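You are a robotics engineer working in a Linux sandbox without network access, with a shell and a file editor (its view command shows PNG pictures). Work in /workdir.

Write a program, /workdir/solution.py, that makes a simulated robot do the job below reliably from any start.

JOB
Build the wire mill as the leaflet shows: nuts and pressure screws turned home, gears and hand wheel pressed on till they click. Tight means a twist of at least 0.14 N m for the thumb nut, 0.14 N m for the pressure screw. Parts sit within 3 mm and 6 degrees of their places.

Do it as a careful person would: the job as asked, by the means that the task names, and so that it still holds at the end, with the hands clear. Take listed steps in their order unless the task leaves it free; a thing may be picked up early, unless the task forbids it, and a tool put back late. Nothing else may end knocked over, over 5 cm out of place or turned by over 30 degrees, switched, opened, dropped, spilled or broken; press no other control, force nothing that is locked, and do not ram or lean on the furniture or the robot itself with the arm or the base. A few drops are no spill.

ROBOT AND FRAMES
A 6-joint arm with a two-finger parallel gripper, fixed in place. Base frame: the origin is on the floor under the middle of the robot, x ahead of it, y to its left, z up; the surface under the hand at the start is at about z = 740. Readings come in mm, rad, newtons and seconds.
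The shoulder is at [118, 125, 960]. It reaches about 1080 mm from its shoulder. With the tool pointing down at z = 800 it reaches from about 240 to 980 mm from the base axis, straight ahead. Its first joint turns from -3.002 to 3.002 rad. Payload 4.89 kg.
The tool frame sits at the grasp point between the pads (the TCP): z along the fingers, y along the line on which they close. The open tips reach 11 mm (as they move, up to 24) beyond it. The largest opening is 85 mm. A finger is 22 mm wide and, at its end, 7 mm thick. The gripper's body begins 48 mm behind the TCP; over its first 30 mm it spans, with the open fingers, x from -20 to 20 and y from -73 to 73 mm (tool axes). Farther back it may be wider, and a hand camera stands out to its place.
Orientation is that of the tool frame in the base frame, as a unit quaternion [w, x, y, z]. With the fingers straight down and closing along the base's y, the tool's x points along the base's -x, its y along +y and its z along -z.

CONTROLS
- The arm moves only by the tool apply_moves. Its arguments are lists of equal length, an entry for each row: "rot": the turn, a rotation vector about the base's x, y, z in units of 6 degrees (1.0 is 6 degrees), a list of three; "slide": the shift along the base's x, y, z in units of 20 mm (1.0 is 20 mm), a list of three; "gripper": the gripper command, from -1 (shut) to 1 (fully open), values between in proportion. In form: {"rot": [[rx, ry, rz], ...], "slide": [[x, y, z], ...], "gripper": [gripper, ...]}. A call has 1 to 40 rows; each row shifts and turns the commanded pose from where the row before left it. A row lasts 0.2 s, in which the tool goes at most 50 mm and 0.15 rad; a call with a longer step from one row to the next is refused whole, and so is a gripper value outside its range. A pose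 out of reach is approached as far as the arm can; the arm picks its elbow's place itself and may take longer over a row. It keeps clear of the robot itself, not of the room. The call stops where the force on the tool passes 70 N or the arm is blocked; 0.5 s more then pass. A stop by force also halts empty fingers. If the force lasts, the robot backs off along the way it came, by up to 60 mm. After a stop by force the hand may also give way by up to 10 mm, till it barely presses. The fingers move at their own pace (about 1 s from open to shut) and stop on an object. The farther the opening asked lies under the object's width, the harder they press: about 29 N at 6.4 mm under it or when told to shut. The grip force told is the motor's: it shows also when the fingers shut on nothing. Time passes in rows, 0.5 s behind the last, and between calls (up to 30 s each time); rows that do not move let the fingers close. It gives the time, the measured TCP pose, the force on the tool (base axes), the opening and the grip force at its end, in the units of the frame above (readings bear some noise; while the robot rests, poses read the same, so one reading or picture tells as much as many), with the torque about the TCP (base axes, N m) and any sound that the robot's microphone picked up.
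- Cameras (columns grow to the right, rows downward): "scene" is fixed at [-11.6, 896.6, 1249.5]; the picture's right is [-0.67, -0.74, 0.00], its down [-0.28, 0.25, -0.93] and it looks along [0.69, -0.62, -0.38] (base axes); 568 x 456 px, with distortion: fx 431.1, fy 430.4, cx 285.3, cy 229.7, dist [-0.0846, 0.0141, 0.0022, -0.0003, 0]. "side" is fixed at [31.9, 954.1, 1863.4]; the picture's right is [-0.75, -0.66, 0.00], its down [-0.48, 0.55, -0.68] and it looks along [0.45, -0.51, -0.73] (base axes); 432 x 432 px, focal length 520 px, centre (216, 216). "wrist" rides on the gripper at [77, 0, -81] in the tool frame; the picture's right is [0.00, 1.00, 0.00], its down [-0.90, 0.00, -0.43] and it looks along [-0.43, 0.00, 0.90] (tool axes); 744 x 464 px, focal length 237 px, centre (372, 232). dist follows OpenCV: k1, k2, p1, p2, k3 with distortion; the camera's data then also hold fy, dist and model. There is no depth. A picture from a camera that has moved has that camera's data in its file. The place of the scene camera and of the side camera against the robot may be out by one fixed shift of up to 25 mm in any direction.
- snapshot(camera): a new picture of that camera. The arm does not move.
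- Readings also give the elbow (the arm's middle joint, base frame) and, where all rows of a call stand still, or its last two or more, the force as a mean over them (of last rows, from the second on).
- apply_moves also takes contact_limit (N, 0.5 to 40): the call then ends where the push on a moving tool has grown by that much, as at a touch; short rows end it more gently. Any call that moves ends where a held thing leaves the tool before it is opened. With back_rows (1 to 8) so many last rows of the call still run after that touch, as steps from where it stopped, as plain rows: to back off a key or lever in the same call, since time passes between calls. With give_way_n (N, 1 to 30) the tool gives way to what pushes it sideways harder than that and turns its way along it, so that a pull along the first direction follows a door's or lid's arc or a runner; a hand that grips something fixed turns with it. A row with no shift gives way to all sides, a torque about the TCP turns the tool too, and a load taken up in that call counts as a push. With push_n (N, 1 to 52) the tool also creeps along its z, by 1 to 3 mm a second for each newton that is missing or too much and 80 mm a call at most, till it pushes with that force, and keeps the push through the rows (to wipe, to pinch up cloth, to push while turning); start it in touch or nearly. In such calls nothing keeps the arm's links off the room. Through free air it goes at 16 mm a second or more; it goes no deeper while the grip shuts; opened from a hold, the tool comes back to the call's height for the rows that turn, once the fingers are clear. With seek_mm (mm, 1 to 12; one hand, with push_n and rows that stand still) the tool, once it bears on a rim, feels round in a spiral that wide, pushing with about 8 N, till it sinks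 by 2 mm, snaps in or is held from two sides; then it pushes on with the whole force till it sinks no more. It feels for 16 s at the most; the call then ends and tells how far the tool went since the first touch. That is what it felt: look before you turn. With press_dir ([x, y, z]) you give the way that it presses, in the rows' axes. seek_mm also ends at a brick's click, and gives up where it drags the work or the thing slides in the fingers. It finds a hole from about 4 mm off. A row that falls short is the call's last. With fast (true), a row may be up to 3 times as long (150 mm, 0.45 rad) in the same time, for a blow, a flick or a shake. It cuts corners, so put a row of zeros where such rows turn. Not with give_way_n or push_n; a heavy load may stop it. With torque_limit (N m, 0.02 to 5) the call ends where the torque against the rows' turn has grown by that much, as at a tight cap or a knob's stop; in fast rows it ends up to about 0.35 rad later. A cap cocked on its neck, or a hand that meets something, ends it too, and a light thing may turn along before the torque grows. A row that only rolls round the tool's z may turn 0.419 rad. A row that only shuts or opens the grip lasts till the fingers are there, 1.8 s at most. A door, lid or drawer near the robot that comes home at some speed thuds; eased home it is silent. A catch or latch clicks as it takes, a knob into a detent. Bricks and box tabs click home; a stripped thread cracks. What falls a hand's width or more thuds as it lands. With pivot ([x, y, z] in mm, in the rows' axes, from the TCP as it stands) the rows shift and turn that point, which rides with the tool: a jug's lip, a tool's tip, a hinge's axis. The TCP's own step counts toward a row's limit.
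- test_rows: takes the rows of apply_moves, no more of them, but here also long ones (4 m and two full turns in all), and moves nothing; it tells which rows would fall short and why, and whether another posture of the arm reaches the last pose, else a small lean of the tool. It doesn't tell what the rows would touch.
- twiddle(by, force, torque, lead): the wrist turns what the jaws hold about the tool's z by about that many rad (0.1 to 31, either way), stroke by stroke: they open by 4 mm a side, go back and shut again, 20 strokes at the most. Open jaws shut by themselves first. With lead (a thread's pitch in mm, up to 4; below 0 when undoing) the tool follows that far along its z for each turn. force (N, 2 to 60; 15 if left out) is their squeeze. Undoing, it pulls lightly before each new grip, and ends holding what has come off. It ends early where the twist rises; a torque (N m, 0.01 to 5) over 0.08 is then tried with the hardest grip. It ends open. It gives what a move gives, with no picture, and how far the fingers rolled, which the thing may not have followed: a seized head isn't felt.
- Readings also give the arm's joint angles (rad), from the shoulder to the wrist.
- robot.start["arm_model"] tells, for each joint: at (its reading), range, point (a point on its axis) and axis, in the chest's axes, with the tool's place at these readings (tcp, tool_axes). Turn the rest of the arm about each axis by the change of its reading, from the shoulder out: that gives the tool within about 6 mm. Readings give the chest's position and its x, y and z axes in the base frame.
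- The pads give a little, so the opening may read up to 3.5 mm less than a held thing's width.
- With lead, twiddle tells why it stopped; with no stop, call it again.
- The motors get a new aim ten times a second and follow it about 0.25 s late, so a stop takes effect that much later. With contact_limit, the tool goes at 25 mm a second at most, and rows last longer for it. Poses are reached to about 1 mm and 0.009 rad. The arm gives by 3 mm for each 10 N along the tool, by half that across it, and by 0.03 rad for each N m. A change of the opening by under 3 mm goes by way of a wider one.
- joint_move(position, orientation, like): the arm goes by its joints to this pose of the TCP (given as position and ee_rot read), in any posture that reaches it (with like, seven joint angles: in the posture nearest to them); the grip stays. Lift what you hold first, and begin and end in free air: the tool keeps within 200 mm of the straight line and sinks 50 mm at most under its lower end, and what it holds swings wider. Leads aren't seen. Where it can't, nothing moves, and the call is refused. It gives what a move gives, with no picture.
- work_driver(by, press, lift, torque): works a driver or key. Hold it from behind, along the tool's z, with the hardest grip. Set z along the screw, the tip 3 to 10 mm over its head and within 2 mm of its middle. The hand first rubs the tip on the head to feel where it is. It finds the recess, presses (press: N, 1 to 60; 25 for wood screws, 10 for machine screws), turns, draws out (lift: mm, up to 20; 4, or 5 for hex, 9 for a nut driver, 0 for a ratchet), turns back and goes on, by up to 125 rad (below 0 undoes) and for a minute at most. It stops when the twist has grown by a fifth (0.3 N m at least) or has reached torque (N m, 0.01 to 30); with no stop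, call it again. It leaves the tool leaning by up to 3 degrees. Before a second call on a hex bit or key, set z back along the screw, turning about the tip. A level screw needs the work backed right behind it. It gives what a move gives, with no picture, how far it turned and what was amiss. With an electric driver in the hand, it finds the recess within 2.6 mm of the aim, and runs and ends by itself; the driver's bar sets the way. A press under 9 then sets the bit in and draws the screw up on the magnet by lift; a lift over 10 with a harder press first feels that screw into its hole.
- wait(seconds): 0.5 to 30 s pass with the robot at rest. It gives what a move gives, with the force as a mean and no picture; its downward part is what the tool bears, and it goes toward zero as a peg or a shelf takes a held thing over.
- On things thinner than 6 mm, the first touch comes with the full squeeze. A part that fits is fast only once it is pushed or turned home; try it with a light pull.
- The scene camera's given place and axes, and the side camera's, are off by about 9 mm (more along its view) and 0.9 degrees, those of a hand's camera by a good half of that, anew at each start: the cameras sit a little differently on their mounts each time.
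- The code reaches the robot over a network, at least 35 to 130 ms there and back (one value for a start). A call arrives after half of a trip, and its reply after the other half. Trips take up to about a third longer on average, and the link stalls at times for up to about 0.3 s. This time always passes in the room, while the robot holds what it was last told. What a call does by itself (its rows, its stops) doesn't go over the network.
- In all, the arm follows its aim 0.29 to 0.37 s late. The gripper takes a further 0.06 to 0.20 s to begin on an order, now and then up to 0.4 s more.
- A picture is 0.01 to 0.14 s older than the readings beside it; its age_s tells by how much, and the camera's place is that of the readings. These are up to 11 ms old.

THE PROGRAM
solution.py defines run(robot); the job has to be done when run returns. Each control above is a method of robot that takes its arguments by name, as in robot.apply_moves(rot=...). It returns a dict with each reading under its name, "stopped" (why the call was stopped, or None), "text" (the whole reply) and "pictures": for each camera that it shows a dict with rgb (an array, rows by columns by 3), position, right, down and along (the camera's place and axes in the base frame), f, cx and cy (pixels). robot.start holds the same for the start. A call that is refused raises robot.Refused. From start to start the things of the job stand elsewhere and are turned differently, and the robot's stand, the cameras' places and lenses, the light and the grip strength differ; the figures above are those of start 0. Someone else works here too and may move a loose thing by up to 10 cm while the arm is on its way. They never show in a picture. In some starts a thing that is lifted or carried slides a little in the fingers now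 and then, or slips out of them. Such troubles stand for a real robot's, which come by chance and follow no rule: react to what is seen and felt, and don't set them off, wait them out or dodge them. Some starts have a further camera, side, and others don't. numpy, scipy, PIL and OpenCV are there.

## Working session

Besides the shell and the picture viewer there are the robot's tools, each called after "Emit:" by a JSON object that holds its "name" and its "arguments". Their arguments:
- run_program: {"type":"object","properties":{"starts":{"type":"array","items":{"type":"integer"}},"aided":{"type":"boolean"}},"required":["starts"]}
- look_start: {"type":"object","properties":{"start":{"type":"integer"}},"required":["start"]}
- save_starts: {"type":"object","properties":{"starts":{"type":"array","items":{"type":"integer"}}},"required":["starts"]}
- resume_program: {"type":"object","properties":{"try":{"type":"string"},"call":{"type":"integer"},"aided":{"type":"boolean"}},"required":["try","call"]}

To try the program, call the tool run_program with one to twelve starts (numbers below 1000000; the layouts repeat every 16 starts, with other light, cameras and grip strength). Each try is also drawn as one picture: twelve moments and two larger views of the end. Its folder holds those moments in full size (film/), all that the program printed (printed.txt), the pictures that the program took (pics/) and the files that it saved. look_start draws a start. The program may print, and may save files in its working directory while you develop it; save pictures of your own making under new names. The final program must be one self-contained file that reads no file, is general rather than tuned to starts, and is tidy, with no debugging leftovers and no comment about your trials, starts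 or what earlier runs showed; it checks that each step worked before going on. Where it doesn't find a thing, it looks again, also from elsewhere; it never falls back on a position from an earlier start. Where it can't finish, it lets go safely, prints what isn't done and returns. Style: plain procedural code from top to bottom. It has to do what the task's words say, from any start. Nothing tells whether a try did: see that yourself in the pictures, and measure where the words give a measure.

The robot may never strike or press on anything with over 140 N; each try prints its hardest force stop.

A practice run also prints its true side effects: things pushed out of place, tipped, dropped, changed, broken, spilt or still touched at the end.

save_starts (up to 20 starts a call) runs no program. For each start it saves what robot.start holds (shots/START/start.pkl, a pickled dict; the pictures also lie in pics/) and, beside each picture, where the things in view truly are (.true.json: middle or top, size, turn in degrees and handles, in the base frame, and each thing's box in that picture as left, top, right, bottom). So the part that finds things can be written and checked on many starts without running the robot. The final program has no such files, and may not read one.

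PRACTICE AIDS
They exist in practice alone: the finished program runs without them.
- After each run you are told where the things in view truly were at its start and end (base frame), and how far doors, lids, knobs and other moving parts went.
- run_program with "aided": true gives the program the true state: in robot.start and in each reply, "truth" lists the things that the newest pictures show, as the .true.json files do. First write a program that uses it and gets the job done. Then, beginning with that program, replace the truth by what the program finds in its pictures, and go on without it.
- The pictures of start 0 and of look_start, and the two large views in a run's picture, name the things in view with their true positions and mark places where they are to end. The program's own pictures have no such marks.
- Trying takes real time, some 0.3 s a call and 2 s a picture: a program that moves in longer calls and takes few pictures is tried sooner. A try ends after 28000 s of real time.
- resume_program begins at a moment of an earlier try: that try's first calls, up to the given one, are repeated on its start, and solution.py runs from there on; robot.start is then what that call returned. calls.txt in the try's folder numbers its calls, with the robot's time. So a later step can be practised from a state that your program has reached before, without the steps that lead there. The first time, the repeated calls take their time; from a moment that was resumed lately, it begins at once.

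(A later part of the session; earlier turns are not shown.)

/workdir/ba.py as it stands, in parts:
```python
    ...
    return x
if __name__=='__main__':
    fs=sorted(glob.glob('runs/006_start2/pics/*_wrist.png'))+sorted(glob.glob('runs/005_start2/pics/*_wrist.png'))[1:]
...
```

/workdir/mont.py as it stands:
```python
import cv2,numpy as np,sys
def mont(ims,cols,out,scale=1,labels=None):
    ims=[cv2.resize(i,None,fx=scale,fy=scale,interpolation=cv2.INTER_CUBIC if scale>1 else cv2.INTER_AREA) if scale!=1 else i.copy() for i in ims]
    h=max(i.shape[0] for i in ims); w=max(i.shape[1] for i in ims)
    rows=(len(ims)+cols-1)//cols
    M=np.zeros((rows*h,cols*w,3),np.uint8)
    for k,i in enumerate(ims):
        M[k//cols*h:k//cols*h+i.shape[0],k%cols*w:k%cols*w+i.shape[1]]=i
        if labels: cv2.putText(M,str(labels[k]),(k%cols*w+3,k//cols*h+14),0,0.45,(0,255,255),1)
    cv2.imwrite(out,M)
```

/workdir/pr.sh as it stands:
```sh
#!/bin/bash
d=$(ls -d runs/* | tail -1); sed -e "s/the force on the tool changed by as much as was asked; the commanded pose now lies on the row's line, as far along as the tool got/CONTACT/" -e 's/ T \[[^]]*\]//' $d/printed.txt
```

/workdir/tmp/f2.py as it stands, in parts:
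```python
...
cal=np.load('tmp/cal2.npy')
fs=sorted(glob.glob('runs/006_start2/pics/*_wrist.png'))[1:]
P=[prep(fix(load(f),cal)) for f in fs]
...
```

View /workdir/tmp/a.png

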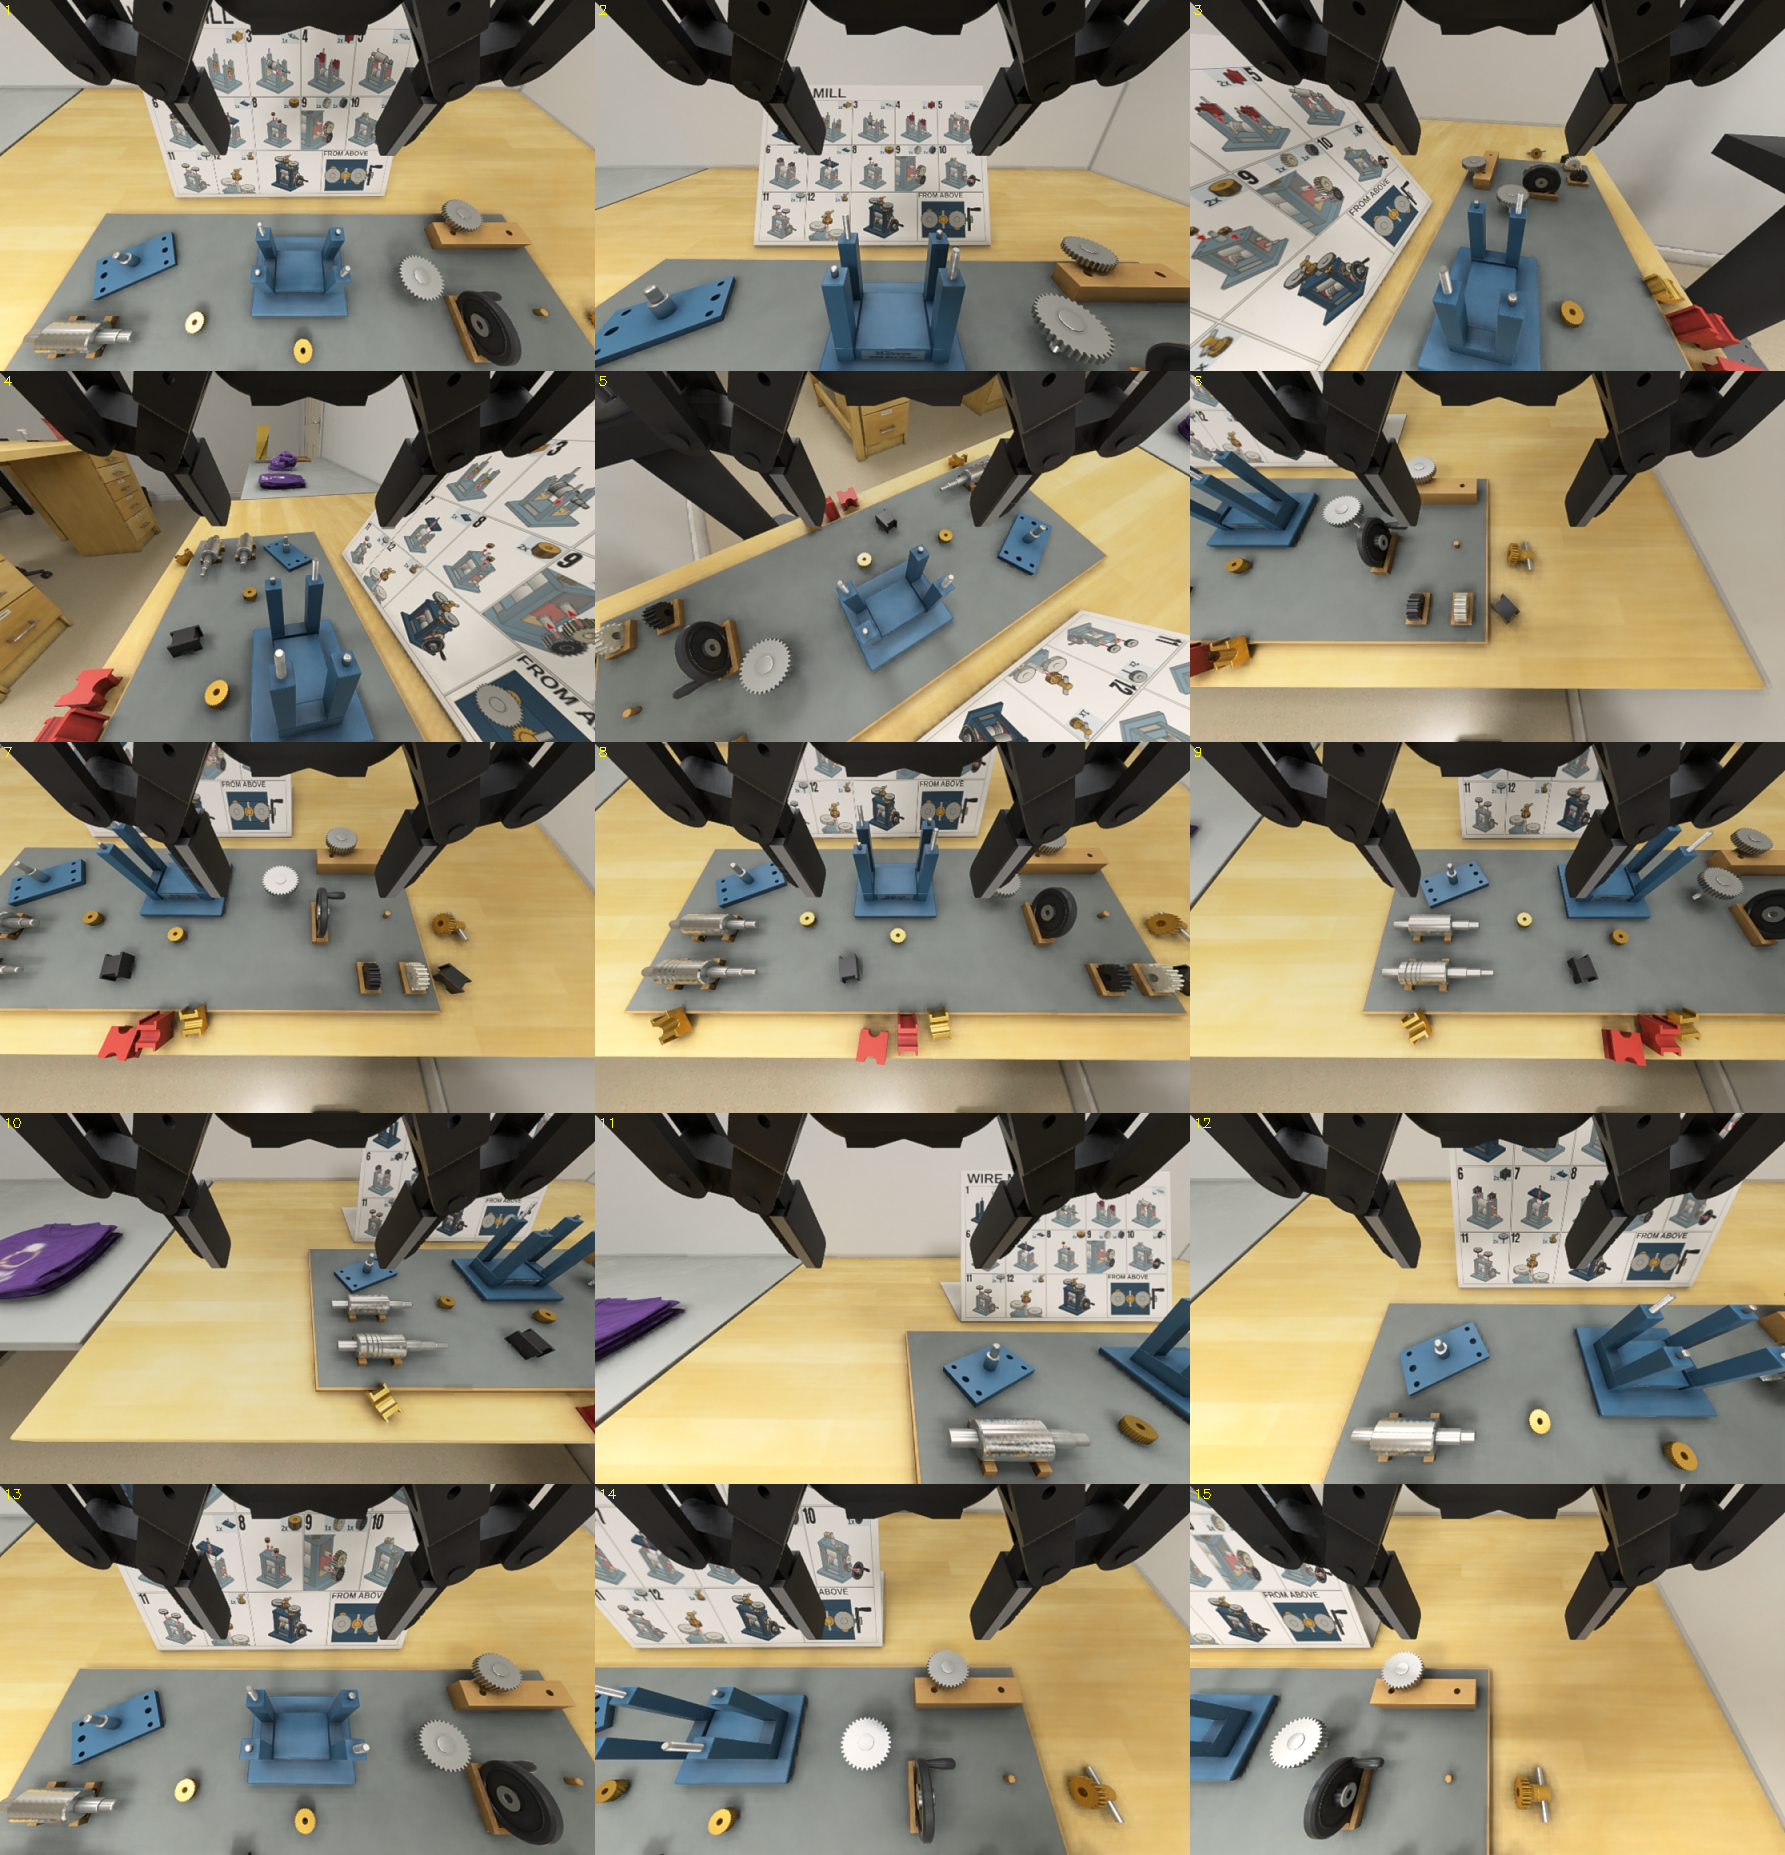

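```bash
cd /workdir && cat > tmp/closeups.py <<'E'
import sys; sys.path.insert(0,'/workdir')
from mont import *; from geo import *
import glob,cv2,re
def closeups(run,skip=('black_steel_gear','hand_wheel'),half=55):
    fs=sorted(glob.glob(run+'/pics/*_wrist.png'))[1:]
    L=[l.split() for l in open(run+'/printed.txt') if l.startswith('PIC')]
    ims=[];lab=[]
    for f,l in zip(fs,L):
        if l[1] in('cal','over')+skip: continue
        im=cv2.imread(f); ims.append(im[119-half:119+half,372-half:372+half][::-1,::-1].copy()); lab.append(l[1][:6]+l[2].replace('.0',''))
    return ims,lab
if __name__=='__main__':
    I=[];L=[]
    for r in sys.argv[1:]:
        a,b=closeups(r); I+=a;L+=b
    mont(I,8,'tmp/a.png',2,L)
E
python3 tmp/closeups.py runs/010_start4 runs/010_start7
```

```text
(no output)
```

View /workdir/tmp/a.png

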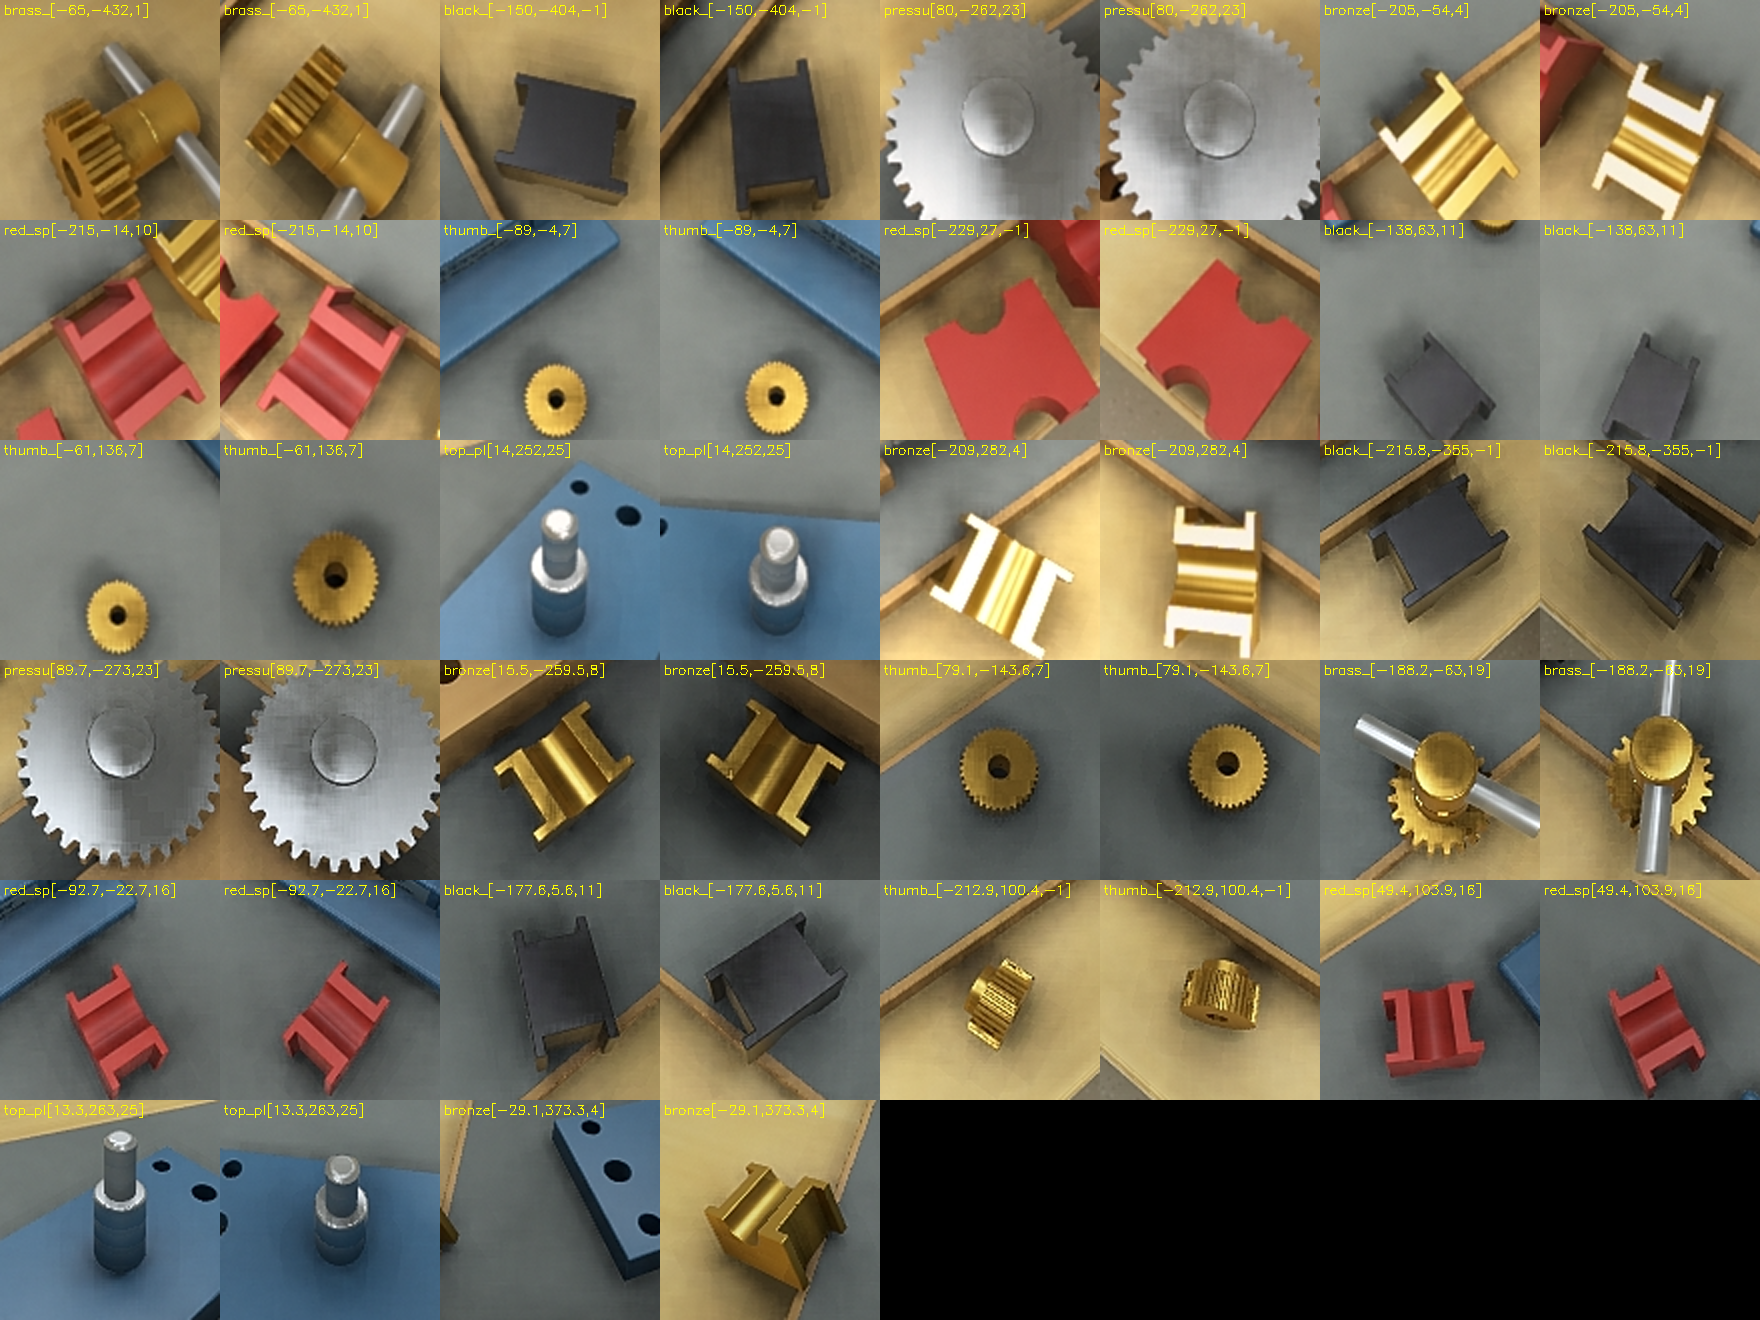

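Emit:
{"name": "run_program", "arguments": {"starts": [1,2,3,5,6,8,10,11,12,13,14,15], "aided": true}}

```text
start 1: the program ran to its end; ended at 120 s after 83 calls; force stops 0; side effects: none; picture: runs/011_start1/film.png
truly, at the start (base frame, mm): bronze bearing middle [628.0, 355.0, 760.0], turned -127.0 degrees; bronze bearing middle [521.0, 416.0, 759.0], turned 116.0 degrees; red spring block middle [500.0, 239.0, 756.0], turned 124.0 degrees; red spring block middle [778.0, 251.0, 768.0], turned 115.0 degrees; black pressure block middle [600.0, 297.0, 763.0], turned -11.0 degrees; black pressure block middle [661.0, 243.0, 763.0], turned 76.0 degrees; grooved roll middle [576.0, 657.0, 772.0], turned 0.0 degrees; plain roll middle [646.0, 668.0, 772.0], turned 0.0 degrees; top plate middle [745.0, 710.0, 777.0], turned -126.0 degrees; brass pinion middle [722.0, 52.0, 771.0], turned -31.0 degrees; black steel gear middle [571.0, 115.0, 767.0], turned 0.0 degrees; white nylon gear middle [571.0, 55.0, 767.0], turned 0.0 degrees; hand wheel middle [658.0, 164.0, 788.0], turned 180.0 degrees; thumb nut middle [498.0, 627.0, 747.0], turned 60.0 degrees; pressure screw middle [817.0, 153.0, 775.0], turned 99.0 degrees; thumb nut middle [806.0, 340.0, 759.0], turned 82.0 degrees
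truly, at the end (base frame, mm): bronze bearing middle [628.0, 355.0, 760.0], turned -127.0 degrees; bronze bearing middle [521.0, 416.0, 759.0], turned 116.0 degrees; red spring block middle [500.0, 239.0, 756.0], turned 124.0 degrees; red spring block middle [778.0, 251.0, 768.0], turned 115.0 degrees; black pressure block middle [600.0, 297.0, 763.0], turned -11.0 degrees; black pressure block middle [661.0, 243.0, 763.0], turned 76.0 degrees; grooved roll middle [576.0, 657.0, 772.0], turned 0.0 degrees; plain roll middle [646.0, 668.0, 772.0], turned 0.0 degrees; top plate middle [745.0, 710.0, 777.0], turned -126.0 degrees; brass pinion middle [722.0, 52.0, 771.0], turned -31.0 degrees; black steel gear middle [571.0, 115.0, 767.0], turned 0.0 degrees; white nylon gear middle [571.0, 55.0, 767.0], turned 0.0 degrees; hand wheel middle [658.0, 164.0, 788.0], turned 180.0 degrees; thumb nut middle [498.0, 627.0, 747.0], turned 60.0 degrees; pressure screw middle [817.0, 153.0, 775.0], turned 99.0 degrees; thumb nut middle [806.0, 340.0, 759.0], turned 82.0 degrees
 1.571, -0.077]
PIC cal wrist 2.8 1.9 4 85.2
PIC cal wrist 4.6 1.3 6 85.2
PIC cal wrist 8.0 1.6 10 85.2
PIC cal wrist 13.4 3.1 17 85.2
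PIC cal wrist 16.6 2.1 21 85.2
PIC over wrist 21.7 1.8 27 85.2
PIC over wrist 23.8 1.9 30 85.2
PIC over wrist 26.6 1.8 34 85.2
PIC over wrist 28.4 2.5 37 85.2
SHORT None (np.float64(6.624952830020745), np.float64(0.2319160185060321)) (np.float64(29.69715274148041), np.float64(0.9546516029548849), np.float64(1.8536810756313051), np.float64(0.9250274947336767))
PIC over wrist 30.2 1.7 40 85.2
PIC over wrist 31.8 1.9 43 85.2
PIC over wrist 34.5 1.9 47 85.2
PIC over wrist 36.3 1.7 50 85.2
PIC over wrist 38.1 1.5 53 85.2
PIC over wrist 39.9 2.3 57 85.2
PIC brass_pinion [1.0,-348.0,19.0] wrist 42.0 2.8 61 85.2
PIC brass_pinion [1.0,-348.0,19.0] wrist 44.8 2.8 67 85.2
PIC black_steel_gear [-150.0,-285.0,15.0] wrist 47.6 3.5 73 85.2
PIC black_steel_gear [-150.0,-285.0,15.0] wrist 50.4 1.5 77 85.2
PIC pressure_screw [96.0,-247.0,23.0] wrist 53.2 2.1 80 85.2
PIC pressure_screw [96.0,-247.0,23.0] wrist 56.0 1.5 83 85.2
PIC hand_wheel [-63.0,-236.0,36.0] wrist 58.9 1.9 87 85.2
PIC hand_wheel [-63.0,-236.0,36.0] wrist 61.6 1.4 90 85.2
PIC red_spring_block [-221.0,-161.0,4.0] wrist 64.5 1.8 93 85.2
PIC red_spring_block [-221.0,-161.0,4.0] wrist 68.1 1.4 97 85.2
PIC black_pressure_block [-60.0,-157.0,11.0] wrist 71.7 1.6 100 85.2
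PIC black_pressure_block [-60.0,-157.0,11.0] wrist 74.9 1.5 104 85.2
PIC red_spring_block [57.0,-149.0,16.0] wrist 78.1 1.5 107 85.2
PIC red_spring_block [57.0,-149.0,16.0] wrist 81.3 1.4 111 85.2
PIC black_pressure_block [-121.0,-103.0,11.0] wrist 84.1 1.7 114 85.2
PIC black_pressure_block [-121.0,-103.0,11.0] wrist 87.0 1.6 117 85.2
PIC thumb_nut [85.0,-60.0,7.0] wrist 90.2 2.0 122 85.2
PIC thumb_nut [85.0,-60.0,7.0] wrist 93.8 1.5 126 85.2
PIC bronze_bearing [-93.0,-45.0,8.0] wrist 97.0 1.9 130 85.2
PIC bronze_bearing [-93.0,-45.0,8.0] wrist 99.8 1.8 134 85.2
PIC bronze_bearing [-200.0,16.0,7.0] wrist 103.0 2.2 138 85.2
PIC bronze_bearing [-200.0,16.0,7.0] wrist 106.7 1.6 142 85.2
PIC thumb_nut [-223.0,227.0,-5.0] wrist 110.3 1.8 147 85.2
PIC thumb_nut [-223.0,227.0,-5.0] wrist 113.5 1.4 150 85.2
SHORT None (np.float64(6.2976678783270765), np.float64(1.9414447211891857)) (np.float64(-6.854465866069063), np.float64(0.8489841798678286), np.float64(2.3630084964438147), np.float64(1.0171510555564403))
PIC top_plate [24.0,310.0,25.0] wrist 116.5 1.7 154 85.2
PIC top_plate [24.0,310.0,25.0] wrist 118.9 1.6 157 85.2

start 2: the program ran to its end; ended at 112 s after 83 calls; force stops 0; side effects: none; picture: runs/011_start2/film.png
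truly, at the start (base frame, mm): bronze bearing middle [451.0, 511.0, 748.0], turned -162.0 degrees; bronze bearing middle [735.0, 176.0, 760.0], turned -74.0 degrees; red spring block middle [598.0, 199.0, 768.0], turned -125.0 degrees; red spring block middle [686.0, -72.0, 756.0], turned 177.0 degrees; black pressure block middle [455.0, 79.0, 751.0], turned -36.0 degrees; black pressure block middle [657.0, 246.0, 763.0], turned -56.0 degrees; grooved roll middle [526.0, 607.0, 772.0], turned 0.0 degrees; plain roll middle [596.0, 617.0, 772.0], turned 0.0 degrees; top plate middle [733.0, 615.0, 777.0], turned -131.0 degrees; brass pinion middle [493.0, 201.0, 771.0], turned 169.0 degrees; black steel gear middle [521.0, 65.0, 767.0], turned 0.0 degrees; white nylon gear middle [521.0, 5.0, 767.0], turned 0.0 degrees; hand wheel middle [608.0, 113.0, 788.0], turned 180.0 degrees; thumb nut middle [584.0, 402.0, 759.0], turned -115.0 degrees; pressure screw middle [763.0, 4.0, 775.0], turned -53.0 degrees; thumb nut middle [735.0, 509.0, 759.0], turned 71.0 degrees
truly, at the end (base frame, mm): bronze bearing middle [451.0, 511.0, 748.0], turned -162.0 degrees; bronze bearing middle [735.0, 176.0, 760.0], turned -74.0 degrees; red spring block middle [598.0, 199.0, 768.0], turned -125.0 degrees; red spring block middle [686.0, -72.0, 756.0], turned 177.0 degrees; black pressure block middle [455.0, 79.0, 751.0], turned -36.0 degrees; black pressure block middle [657.0, 246.0, 763.0], turned -56.0 degrees; grooved roll middle [526.0, 607.0, 772.0], turned 0.0 degrees; plain roll middle [596.0, 617.0, 772.0], turned 0.0 degrees; top plate middle [733.0, 615.0, 777.0], turned -131.0 degrees; brass pinion middle [493.0, 201.0, 771.0], turned 169.0 degrees; black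 steel gear middle [521.0, 65.0, 767.0], turned 0.0 degrees; white nylon gear middle [521.0, 5.0, 767.0], turned 0.0 degrees; hand wheel middle [608.0, 113.0, 788.0], turned 180.0 degrees; thumb nut middle [584.0, 402.0, 759.0], turned -115.0 degrees; pressure screw middle [763.0, 4.0, 775.0], turned -53.0 degrees; thumb nut middle [735.0, 509.0, 759.0], turned 71.0 degrees
71, 0.087]
PIC cal wrist 1.9 1.5 3 85.3
PIC cal wrist 3.7 1.5 6 85.3
PIC cal wrist 7.1 2.0 11 85.3
PIC cal wrist 12.5 3.5 18 85.3
PIC cal wrist 15.4 1.8 21 85.3
PIC over wrist 20.4 2.9 28 85.3
PIC over wrist 22.2 2.8 32 85.3
PIC over wrist 24.1 2.8 37 85.3
PIC over wrist 26.0 2.7 43 85.3
PIC over wrist 27.8 1.5 46 85.3
PIC over wrist 29.4 1.5 48 85.3
PIC over wrist 31.1 2.3 51 85.3
PIC over wrist 33.0 1.4 54 85.3
PIC over wrist 34.8 1.3 57 85.3
SHORT None (np.float64(6.447480127925972), np.float64(0.5374781129160213)) (np.float64(232.50934523576382), np.float64(-0.25321087239383516), np.float64(1.5707963267948966), np.float64(-0.25321087239383516))
PIC over wrist 36.5 2.1 60 85.3
SHORT None (np.float64(6.080167113449537), np.float64(0.23181431376457498)) (np.float64(295.80637464755364), np.float64(-0.3254728434287377), np.float64(1.643727322050813), np.float64(0.27616271703747364))
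PIC red_spring_block [15.0,-422.0,4.0] wrist 38.7 1.3 62 85.3
PIC red_spring_block [15.0,-422.0,4.0] wrist 41.4 1.9 66 85.3
PIC pressure_screw [92.0,-346.0,23.0] wrist 44.2 2.2 70 85.3
PIC pressure_screw [92.0,-346.0,23.0] wrist 47.0 1.9 73 85.3
PIC black_steel_gear [-150.0,-285.0,15.0] wrist 49.7 2.0 77 85.3
PIC black_steel_gear [-150.0,-285.0,15.0] wrist 52.5 1.9 81 85.3
PIC black_pressure_block [-216.0,-271.0,-1.0] wrist 55.3 1.7 84 85.3
PIC black_pressure_block [-216.0,-271.0,-1.0] wrist 56.5 1.3 86 85.3
PIC hand_wheel [-63.0,-237.0,36.0] wrist 58.4 1.4 89 85.3
PIC hand_wheel [-63.0,-237.0,36.0] wrist 61.2 2.0 93 85.3
PIC bronze_bearing [64.0,-174.0,8.0] wrist 64.0 1.5 96 85.3
PIC bronze_bearing [64.0,-174.0,8.0] wrist 67.1 2.4 101 85.3
PIC red_spring_block [-73.0,-151.0,16.0] wrist 70.3 1.7 105 85.3
PIC red_spring_block [-73.0,-151.0,16.0] wrist 73.5 2.1 109 85.3
PIC brass_pinion [-178.0,-149.0,19.0] wrist 76.7 1.4 113 85.3
PIC brass_pinion [-178.0,-149.0,19.0] wrist 80.2 2.0 117 85.3
PIC black_pressure_block [-14.0,-104.0,11.0] wrist 83.4 1.5 121 85.3
PIC black_pressure_block [-14.0,-104.0,11.0] wrist 86.2 1.7 124 85.3
PIC thumb_nut [-87.0,52.0,7.0] wrist 89.0 1.4 128 85.3
PIC thumb_nut [-87.0,52.0,7.0] wrist 91.7 1.9 131 85.3
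PIC thumb_nut [64.0,159.0,7.0] wrist 94.5 1.4 135 85.3
PIC thumb_nut [64.0,159.0,7.0] wrist 97.7 1.5 138 85.3
PIC bronze_bearing [-220.0,161.0,-4.0] wrist 101.2 1.3 142 85.3
PIC bronze_bearing [-220.0,161.0,-4.0] wrist 104.8 1.6 145 85.3
PIC top_plate [62.0,265.0,25.0] wrist 107.8 1.2 148 85.3
PIC top_plate [62.0,265.0,25.0] wrist 110.6 1.6 151 85.3

start 3: the program ran to its end; ended at 121 s after 83 calls; force stops 0; side effects: none; picture: runs/011_start3/film.png
truly, at the start (base frame, mm): bronze bearing middle [502.0, 501.0, 748.0], turned 131.0 degrees; bronze bearing middle [502.0, 452.0, 748.0], turned -99.0 degrees; red spring block middle [757.0, 567.0, 768.0], turned -121.0 degrees; red spring block middle [729.0, 166.0, 768.0], turned 80.0 degrees; black pressure block middle [509.0, 283.0, 758.0], turned 79.0 degrees; black pressure block middle [543.0, 145.0, 763.0], turned 154.0 degrees; grooved roll middle [576.0, 607.0, 772.0], turned 0.0 degrees; plain roll middle [646.0, 618.0, 772.0], turned 0.0 degrees; top plate middle [772.0, 702.0, 777.0], turned 57.0 degrees; brass pinion middle [819.0, -49.0, 759.0], turned 102.0 degrees; black steel gear middle [571.0, 65.0, 767.0], turned 0.0 degrees; white nylon gear middle [571.0, 5.0, 767.0], turned 0.0 degrees; hand wheel middle [658.0, 113.0, 788.0], turned 180.0 degrees; thumb nut middle [504.0, 399.0, 747.0], turned 177.0 degrees; pressure screw middle [613.0, 350.0, 775.0], turned 49.0 degrees; thumb nut middle [655.0, 227.0, 759.0], turned -12.0 degrees
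truly, at the end (base frame, mm): bronze bearing middle [502.0, 501.0, 748.0], turned 131.0 degrees; bronze bearing middle [502.0, 452.0, 748.0], turned -99.0 degrees; red spring block middle [757.0, 567.0, 768.0], turned -121.0 degrees; red spring block middle [729.0, 166.0, 768.0], turned 80.0 degrees; black pressure block middle [509.0, 283.0, 758.0], turned 79.0 degrees; black pressure block middle [543.0, 145.0, 763.0], turned 154.0 degrees; grooved roll middle [576.0, 607.0, 772.0], turned 0.0 degrees; plain roll middle [646.0, 618.0, 772.0], turned 0.0 degrees; top plate middle [772.0, 702.0, 777.0], turned 57.0 degrees; brass pinion middle [819.0, -49.0, 759.0], turned 102.0 degrees; black steel gear middle [571.0, 65.0, 767.0], turned 0.0 degrees; white nylon gear middle [571.0, 5.0, 767.0], turned 0.0 degrees; hand wheel middle [658.0, 113.0, 788.0], turned 180.0 degrees; thumb nut middle [504.0, 399.0, 747.0], turned 177.0 degrees; pressure screw middle [613.0, 350.0, 775.0], turned 49.0 degrees; thumb nut middle [655.0, 227.0, 759.0], turned -12.0 degrees
 1.571, 1.005]
PIC cal wrist 3.4 1.9 4 85.4
PIC cal wrist 5.2 2.1 7 85.4
PIC cal wrist 8.7 1.5 11 85.4
PIC cal wrist 14.1 3.4 18 85.4
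PIC cal wrist 17.2 2.2 22 85.4
PIC over wrist 22.0 2.6 27 85.4
PIC over wrist 23.9 1.4 30 85.4
PIC over wrist 25.9 1.8 33 85.4
PIC over wrist 27.7 2.3 37 85.4
PIC over wrist 29.6 1.9 40 85.4
PIC over wrist 31.2 1.6 43 85.4
PIC over wrist 34.0 1.9 47 85.4
PIC over wrist 35.9 1.7 50 85.4
PIC over wrist 37.7 1.8 53 85.4
PIC over wrist 39.6 2.1 56 85.4
PIC brass_pinion [98.0,-399.0,7.0] wrist 42.5 1.6 60 85.4
PIC brass_pinion [98.0,-399.0,7.0] wrist 45.3 3.4 65 85.4
PIC black_steel_gear [-150.0,-285.0,15.0] wrist 48.2 2.9 71 85.4
PIC black_steel_gear [-150.0,-285.0,15.0] wrist 51.0 2.9 77 85.4
PIC hand_wheel [-63.0,-237.0,36.0] wrist 53.9 1.5 80 85.4
PIC hand_wheel [-63.0,-237.0,36.0] wrist 56.8 2.2 84 85.4
PIC black_pressure_block [-178.0,-205.0,11.0] wrist 59.6 1.3 87 85.4
PIC black_pressure_block [-178.0,-205.0,11.0] wrist 62.5 2.2 91 85.4
PIC red_spring_block [8.0,-184.0,16.0] wrist 65.3 1.5 94 85.4
PIC red_spring_block [8.0,-184.0,16.0] wrist 68.2 1.9 98 85.4
PIC thumb_nut [-66.0,-123.0,7.0] wrist 71.0 1.6 101 85.4
PIC thumb_nut [-66.0,-123.0,7.0] wrist 74.3 1.9 105 85.4
PIC black_pressure_block [-212.0,-67.0,6.0] wrist 77.5 1.4 108 85.4
PIC black_pressure_block [-212.0,-67.0,6.0] wrist 81.2 2.1 112 85.4
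PIC pressure_screw [-108.0,0.0,23.0] wrist 84.5 1.4 115 85.4
PIC pressure_screw [-108.0,0.0,23.0] wrist 87.4 1.6 119 85.4
PIC thumb_nut [-217.0,49.0,-5.0] wrist 90.6 1.8 122 85.4
PIC thumb_nut [-217.0,49.0,-5.0] wrist 94.3 2.9 128 85.4
PIC bronze_bearing [-219.0,102.0,-4.0] wrist 98.0 1.5 132 85.4
PIC bronze_bearing [-219.0,102.0,-4.0] wrist 101.6 2.5 137 85.4
SHORT None (np.float64(7.502462978802125), np.float64(0.3518850743545827)) (np.float64(252.92792891194108), np.float64(0.656404600868483), np.float64(1.8203670585172154), np.float64(1.2572401446154275))
PIC bronze_bearing [-219.0,151.0,-4.0] wrist 105.3 1.5 141 85.4
PIC bronze_bearing [-219.0,151.0,-4.0] wrist 109.0 1.8 145 85.4
PIC red_spring_block [36.0,217.0,16.0] wrist 112.0 1.4 148 85.4
PIC red_spring_block [36.0,217.0,16.0] wrist 114.8 2.0 152 85.4
SHORT None (np.float64(18.215066799668286), np.float64(9.651016820675734)) (np.float64(-16.348640577081483), np.float64(0.8210200071938747), np.float64(2.3514180596616603), np.float64(0.9811220838204594))
PIC top_plate [51.0,352.0,25.0] wrist 117.5 1.3 155 85.4
PIC top_plate [51.0,352.0,25.0] wrist 119.9 1.5 158 85.4

start 5: the program ran to its end; ended at 113 s after 83 calls; force stops 0; side effects: none; picture: runs/011_start5/film.png
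truly, at the start (base frame, mm): bronze bearing middle [586.0, 327.0, 760.0], turned 64.0 degrees; bronze bearing middle [505.0, 458.0, 760.0], turned -9.0 degrees; red spring block middle [402.0, 647.0, 756.0], turned -89.0 degrees; red spring block middle [389.0, 473.0, 751.0], turned 148.0 degrees; black pressure block middle [417.0, 231.0, 758.0], turned 63.0 degrees; black pressure block middle [407.0, 84.0, 757.0], turned -106.0 degrees; grooved roll middle [476.0, 707.0, 772.0], turned 0.0 degrees; plain roll middle [546.0, 717.0, 772.0], turned 0.0 degrees; top plate middle [706.0, 744.0, 777.0], turned 132.0 degrees; brass pinion middle [509.0, 278.0, 771.0], turned -109.0 degrees; black steel gear middle [471.0, 165.0, 767.0], turned 0.0 degrees; white nylon gear middle [471.0, 105.0, 767.0], turned 0.0 degrees; hand wheel middle [558.0, 213.0, 788.0], turned 180.0 degrees; thumb nut middle [655.0, 568.0, 759.0], turned -4.0 degrees; pressure screw middle [591.0, 96.0, 775.0], turned -113.0 degrees; thumb nut middle [530.0, 528.0, 759.0], turned -85.0 degrees
truly, at the end (base frame, mm): bronze bearing middle [586.0, 327.0, 760.0], turned 64.0 degrees; bronze bearing middle [505.0, 458.0, 760.0], turned -9.0 degrees; red spring block middle [402.0, 647.0, 756.0], turned -89.0 degrees; red spring block middle [389.0, 473.0, 751.0], turned 148.0 degrees; black pressure block middle [417.0, 231.0, 758.0], turned 63.0 degrees; black pressure block middle [407.0, 84.0, 757.0], turned -106.0 degrees; grooved roll middle [476.0, 707.0, 772.0], turned 0.0 degrees; plain roll middle [546.0, 717.0, 772.0], turned 0.0 degrees; top plate middle [706.0, 744.0, 777.0], turned 132.0 degrees; brass pinion middle [509.0, 278.0, 771.0], turned -109.0 degrees; black steel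 gear middle [471.0, 165.0, 767.0], turned 0.0 degrees; white nylon gear middle [471.0, 105.0, 767.0], turned 0.0 degrees; hand wheel middle [558.0, 213.0, 788.0], turned 180.0 degrees; thumb nut middle [655.0, 568.0, 759.0], turned -4.0 degrees; pressure screw middle [591.0, 96.0, 775.0], turned -113.0 degrees; thumb nut middle [530.0, 528.0, 759.0], turned -85.0 degrees
IC over wrist 23.1 2.2 31 85.2
PIC over wrist 24.9 2.2 35 85.2
PIC over wrist 26.8 3.3 41 85.2
PIC over wrist 28.8 2.0 45 85.2
PIC over wrist 30.2 1.3 47 85.2
PIC over wrist 32.4 1.8 50 85.2
PIC over wrist 34.2 1.3 52 85.2
PIC over wrist 36.4 1.5 55 85.2
PIC over wrist 38.2 2.2 59 85.2
SHORT None (np.float64(36.7169845280564), np.float64(7.5080020223575366)) (np.float64(705.9285591657615), np.float64(0.08601441713636193), np.float64(1.8955561777649617), np.float64(0.28640799295339353))
PIC black_pressure_block [-214.0,-366.0,5.0] wrist 40.5 1.4 61 85.2
SHORT None (np.float64(37.060908175622664), np.float64(38.27068834965162)) (np.float64(798.2532022278868), np.float64(-0.8179449566115466), np.float64(0.7914883609296428), np.float64(-0.977211363281442))
PIC black_pressure_block [-214.0,-366.0,5.0] wrist 41.5 1.4 64 85.2
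PIC pressure_screw [-30.0,-354.0,23.0] wrist 43.4 1.7 66 85.2
PIC pressure_screw [-30.0,-354.0,23.0] wrist 46.2 1.7 70 85.2
PIC black_steel_gear [-150.0,-285.0,15.0] wrist 49.0 1.9 73 85.2
PIC black_steel_gear [-150.0,-285.0,15.0] wrist 51.9 1.5 76 85.2
PIC hand_wheel [-63.0,-237.0,36.0] wrist 54.7 2.3 80 85.2
PIC hand_wheel [-63.0,-237.0,36.0] wrist 57.6 1.8 84 85.2
PIC black_pressure_block [-204.0,-219.0,6.0] wrist 60.4 2.0 87 85.2
PIC black_pressure_block [-204.0,-219.0,6.0] wrist 63.2 1.9 91 85.2
PIC brass_pinion [-112.0,-172.0,19.0] wrist 66.1 2.6 96 85.2
PIC brass_pinion [-112.0,-172.0,19.0] wrist 69.3 1.6 99 85.2
PIC bronze_bearing [-35.0,-123.0,8.0] wrist 72.6 1.9 103 85.2
PIC bronze_bearing [-35.0,-123.0,8.0] wrist 75.8 1.5 107 85.2
PIC bronze_bearing [-116.0,8.0,8.0] wrist 78.9 1.7 111 85.2
PIC bronze_bearing [-116.0,8.0,8.0] wrist 81.7 1.6 114 85.2
PIC red_spring_block [-232.0,23.0,-1.0] wrist 85.0 1.9 118 85.2
PIC red_spring_block [-232.0,23.0,-1.0] wrist 88.6 1.6 122 85.2
PIC thumb_nut [-91.0,78.0,7.0] wrist 91.8 1.9 126 85.2
PIC thumb_nut [-91.0,78.0,7.0] wrist 94.7 1.9 130 85.2
PIC thumb_nut [34.0,118.0,7.0] wrist 97.5 1.9 134 85.2
PIC thumb_nut [34.0,118.0,7.0] wrist 100.4 1.4 137 85.2
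PIC red_spring_block [-219.0,197.0,4.0] wrist 103.2 1.7 141 85.2
PIC red_spring_block [-219.0,197.0,4.0] wrist 106.0 1.3 143 85.2
SHORT None (np.float64(14.91012723786107), np.float64(3.7121702885806314)) (np.float64(-13.760450021830593), np.float64(0.9050747372161864), np.float64(2.384224267473497), np.float64(1.0919102486568735))
PIC top_plate [85.0,294.0,25.0] wrist 108.9 1.5 147 85.2
PIC top_plate [85.0,294.0,25.0] wrist 111.3 1.4 149 85.2

start 6: the program ran to its end; ended at 121 s after 83 calls; force stops 0; side effects: none; picture: runs/011_start6/film.png
truly, at the start (base frame, mm): bronze bearing middle [617.0, 224.0, 760.0], turned -127.0 degrees; bronze bearing middle [454.0, 530.0, 748.0], turned -123.0 degrees; red spring block middle [438.0, 233.0, 751.0], turned 92.0 degrees; red spring block middle [703.0, 191.0, 768.0], turned -2.0 degrees; black pressure block middle [737.0, 525.0, 763.0], turned -106.0 degrees; black pressure block middle [443.0, 165.0, 751.0], turned 37.0 degrees; grooved roll middle [526.0, 607.0, 772.0], turned 0.0 degrees; plain roll middle [596.0, 618.0, 772.0], turned 0.0 degrees; top plate middle [741.0, 692.0, 777.0], turned -3.0 degrees; brass pinion middle [613.0, -22.0, 771.0], turned 55.0 degrees; black steel gear middle [521.0, 65.0, 767.0], turned 0.0 degrees; white nylon gear middle [521.0, 5.0, 767.0], turned 0.0 degrees; hand wheel middle [608.0, 113.0, 788.0], turned 180.0 degrees; thumb nut middle [663.0, 563.0, 759.0], turned -131.0 degrees; pressure screw middle [710.0, -82.0, 763.0], turned -116.0 degrees; thumb nut middle [584.0, 523.0, 759.0], turned 60.0 degrees
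truly, at the end (base frame, mm): bronze bearing middle [617.0, 224.0, 760.0], turned -127.0 degrees; bronze bearing middle [454.0, 530.0, 748.0], turned -123.0 degrees; red spring block middle [438.0, 233.0, 751.0], turned 92.0 degrees; red spring block middle [703.0, 191.0, 768.0], turned -2.0 degrees; black pressure block middle [737.0, 525.0, 763.0], turned -106.0 degrees; black pressure block middle [443.0, 165.0, 751.0], turned 37.0 degrees; grooved roll middle [526.0, 607.0, 772.0], turned 0.0 degrees; plain roll middle [596.0, 618.0, 772.0], turned 0.0 degrees; top plate middle [741.0, 692.0, 777.0], turned -3.0 degrees; brass pinion middle [613.0, -22.0, 771.0], turned 55.0 degrees; black steel gear middle [521.0, 65.0, 767.0], turned 0.0 degrees; white nylon gear middle [521.0, 5.0, 767.0], turned 0.0 degrees; hand wheel middle [608.0, 113.0, 788.0], turned 180.0 degrees; thumb nut middle [663.0, 563.0, 759.0], turned -131.0 degrees; pressure screw middle [710.0, -82.0, 763.0], turned -116.0 degrees; thumb nut middle [584.0, 523.0, 759.0], turned 60.0 degrees
64(241.99437000000003), roll=3.05433) (np.float64(352.18971964683004), np.float64(0.9722300732050753), np.float64(1.5707963267948966), np.float64(0.9722300732050754)) [0.972, -0.201, 0.0, 1.934, 1.731, 1.571, 0.972]
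PIC cal wrist 3.4 1.9 4 85.3
PIC cal wrist 5.2 2.2 8 85.3
PIC cal wrist 8.6 1.7 12 85.3
PIC cal wrist 14.2 3.1 18 85.3
PIC cal wrist 17.2 2.0 22 85.3
PIC over wrist 22.0 2.6 28 85.3
PIC over wrist 23.8 1.5 31 85.3
SHORT None (np.float64(6.31426955395475), np.float64(0.2806902870644475)) (np.float64(285.5060987013503), np.float64(0.4017215763586164), np.float64(1.5707963267948966), np.float64(0.40172157635861644))
PIC over wrist 25.8 1.6 34 85.3
PIC over wrist 28.5 2.1 38 85.3
PIC over wrist 30.4 1.8 41 85.3
PIC over wrist 32.2 1.5 44 85.3
PIC over wrist 34.9 2.2 48 85.3
PIC over wrist 36.7 1.5 51 85.3
PIC over wrist 38.5 1.4 53 85.3
PIC over wrist 40.5 2.6 57 85.3
PIC pressure_screw [39.0,-432.0,11.0] wrist 42.5 2.1 61 85.3
PIC pressure_screw [39.0,-432.0,11.0] wrist 45.4 2.2 66 85.3
PIC brass_pinion [-58.0,-372.0,19.0] wrist 48.2 3.5 73 85.3
PIC brass_pinion [-58.0,-372.0,19.0] wrist 51.2 2.0 77 85.3
PIC black_steel_gear [-150.0,-285.0,15.0] wrist 54.0 2.0 81 85.3
PIC black_steel_gear [-150.0,-285.0,15.0] wrist 56.8 1.7 84 85.3
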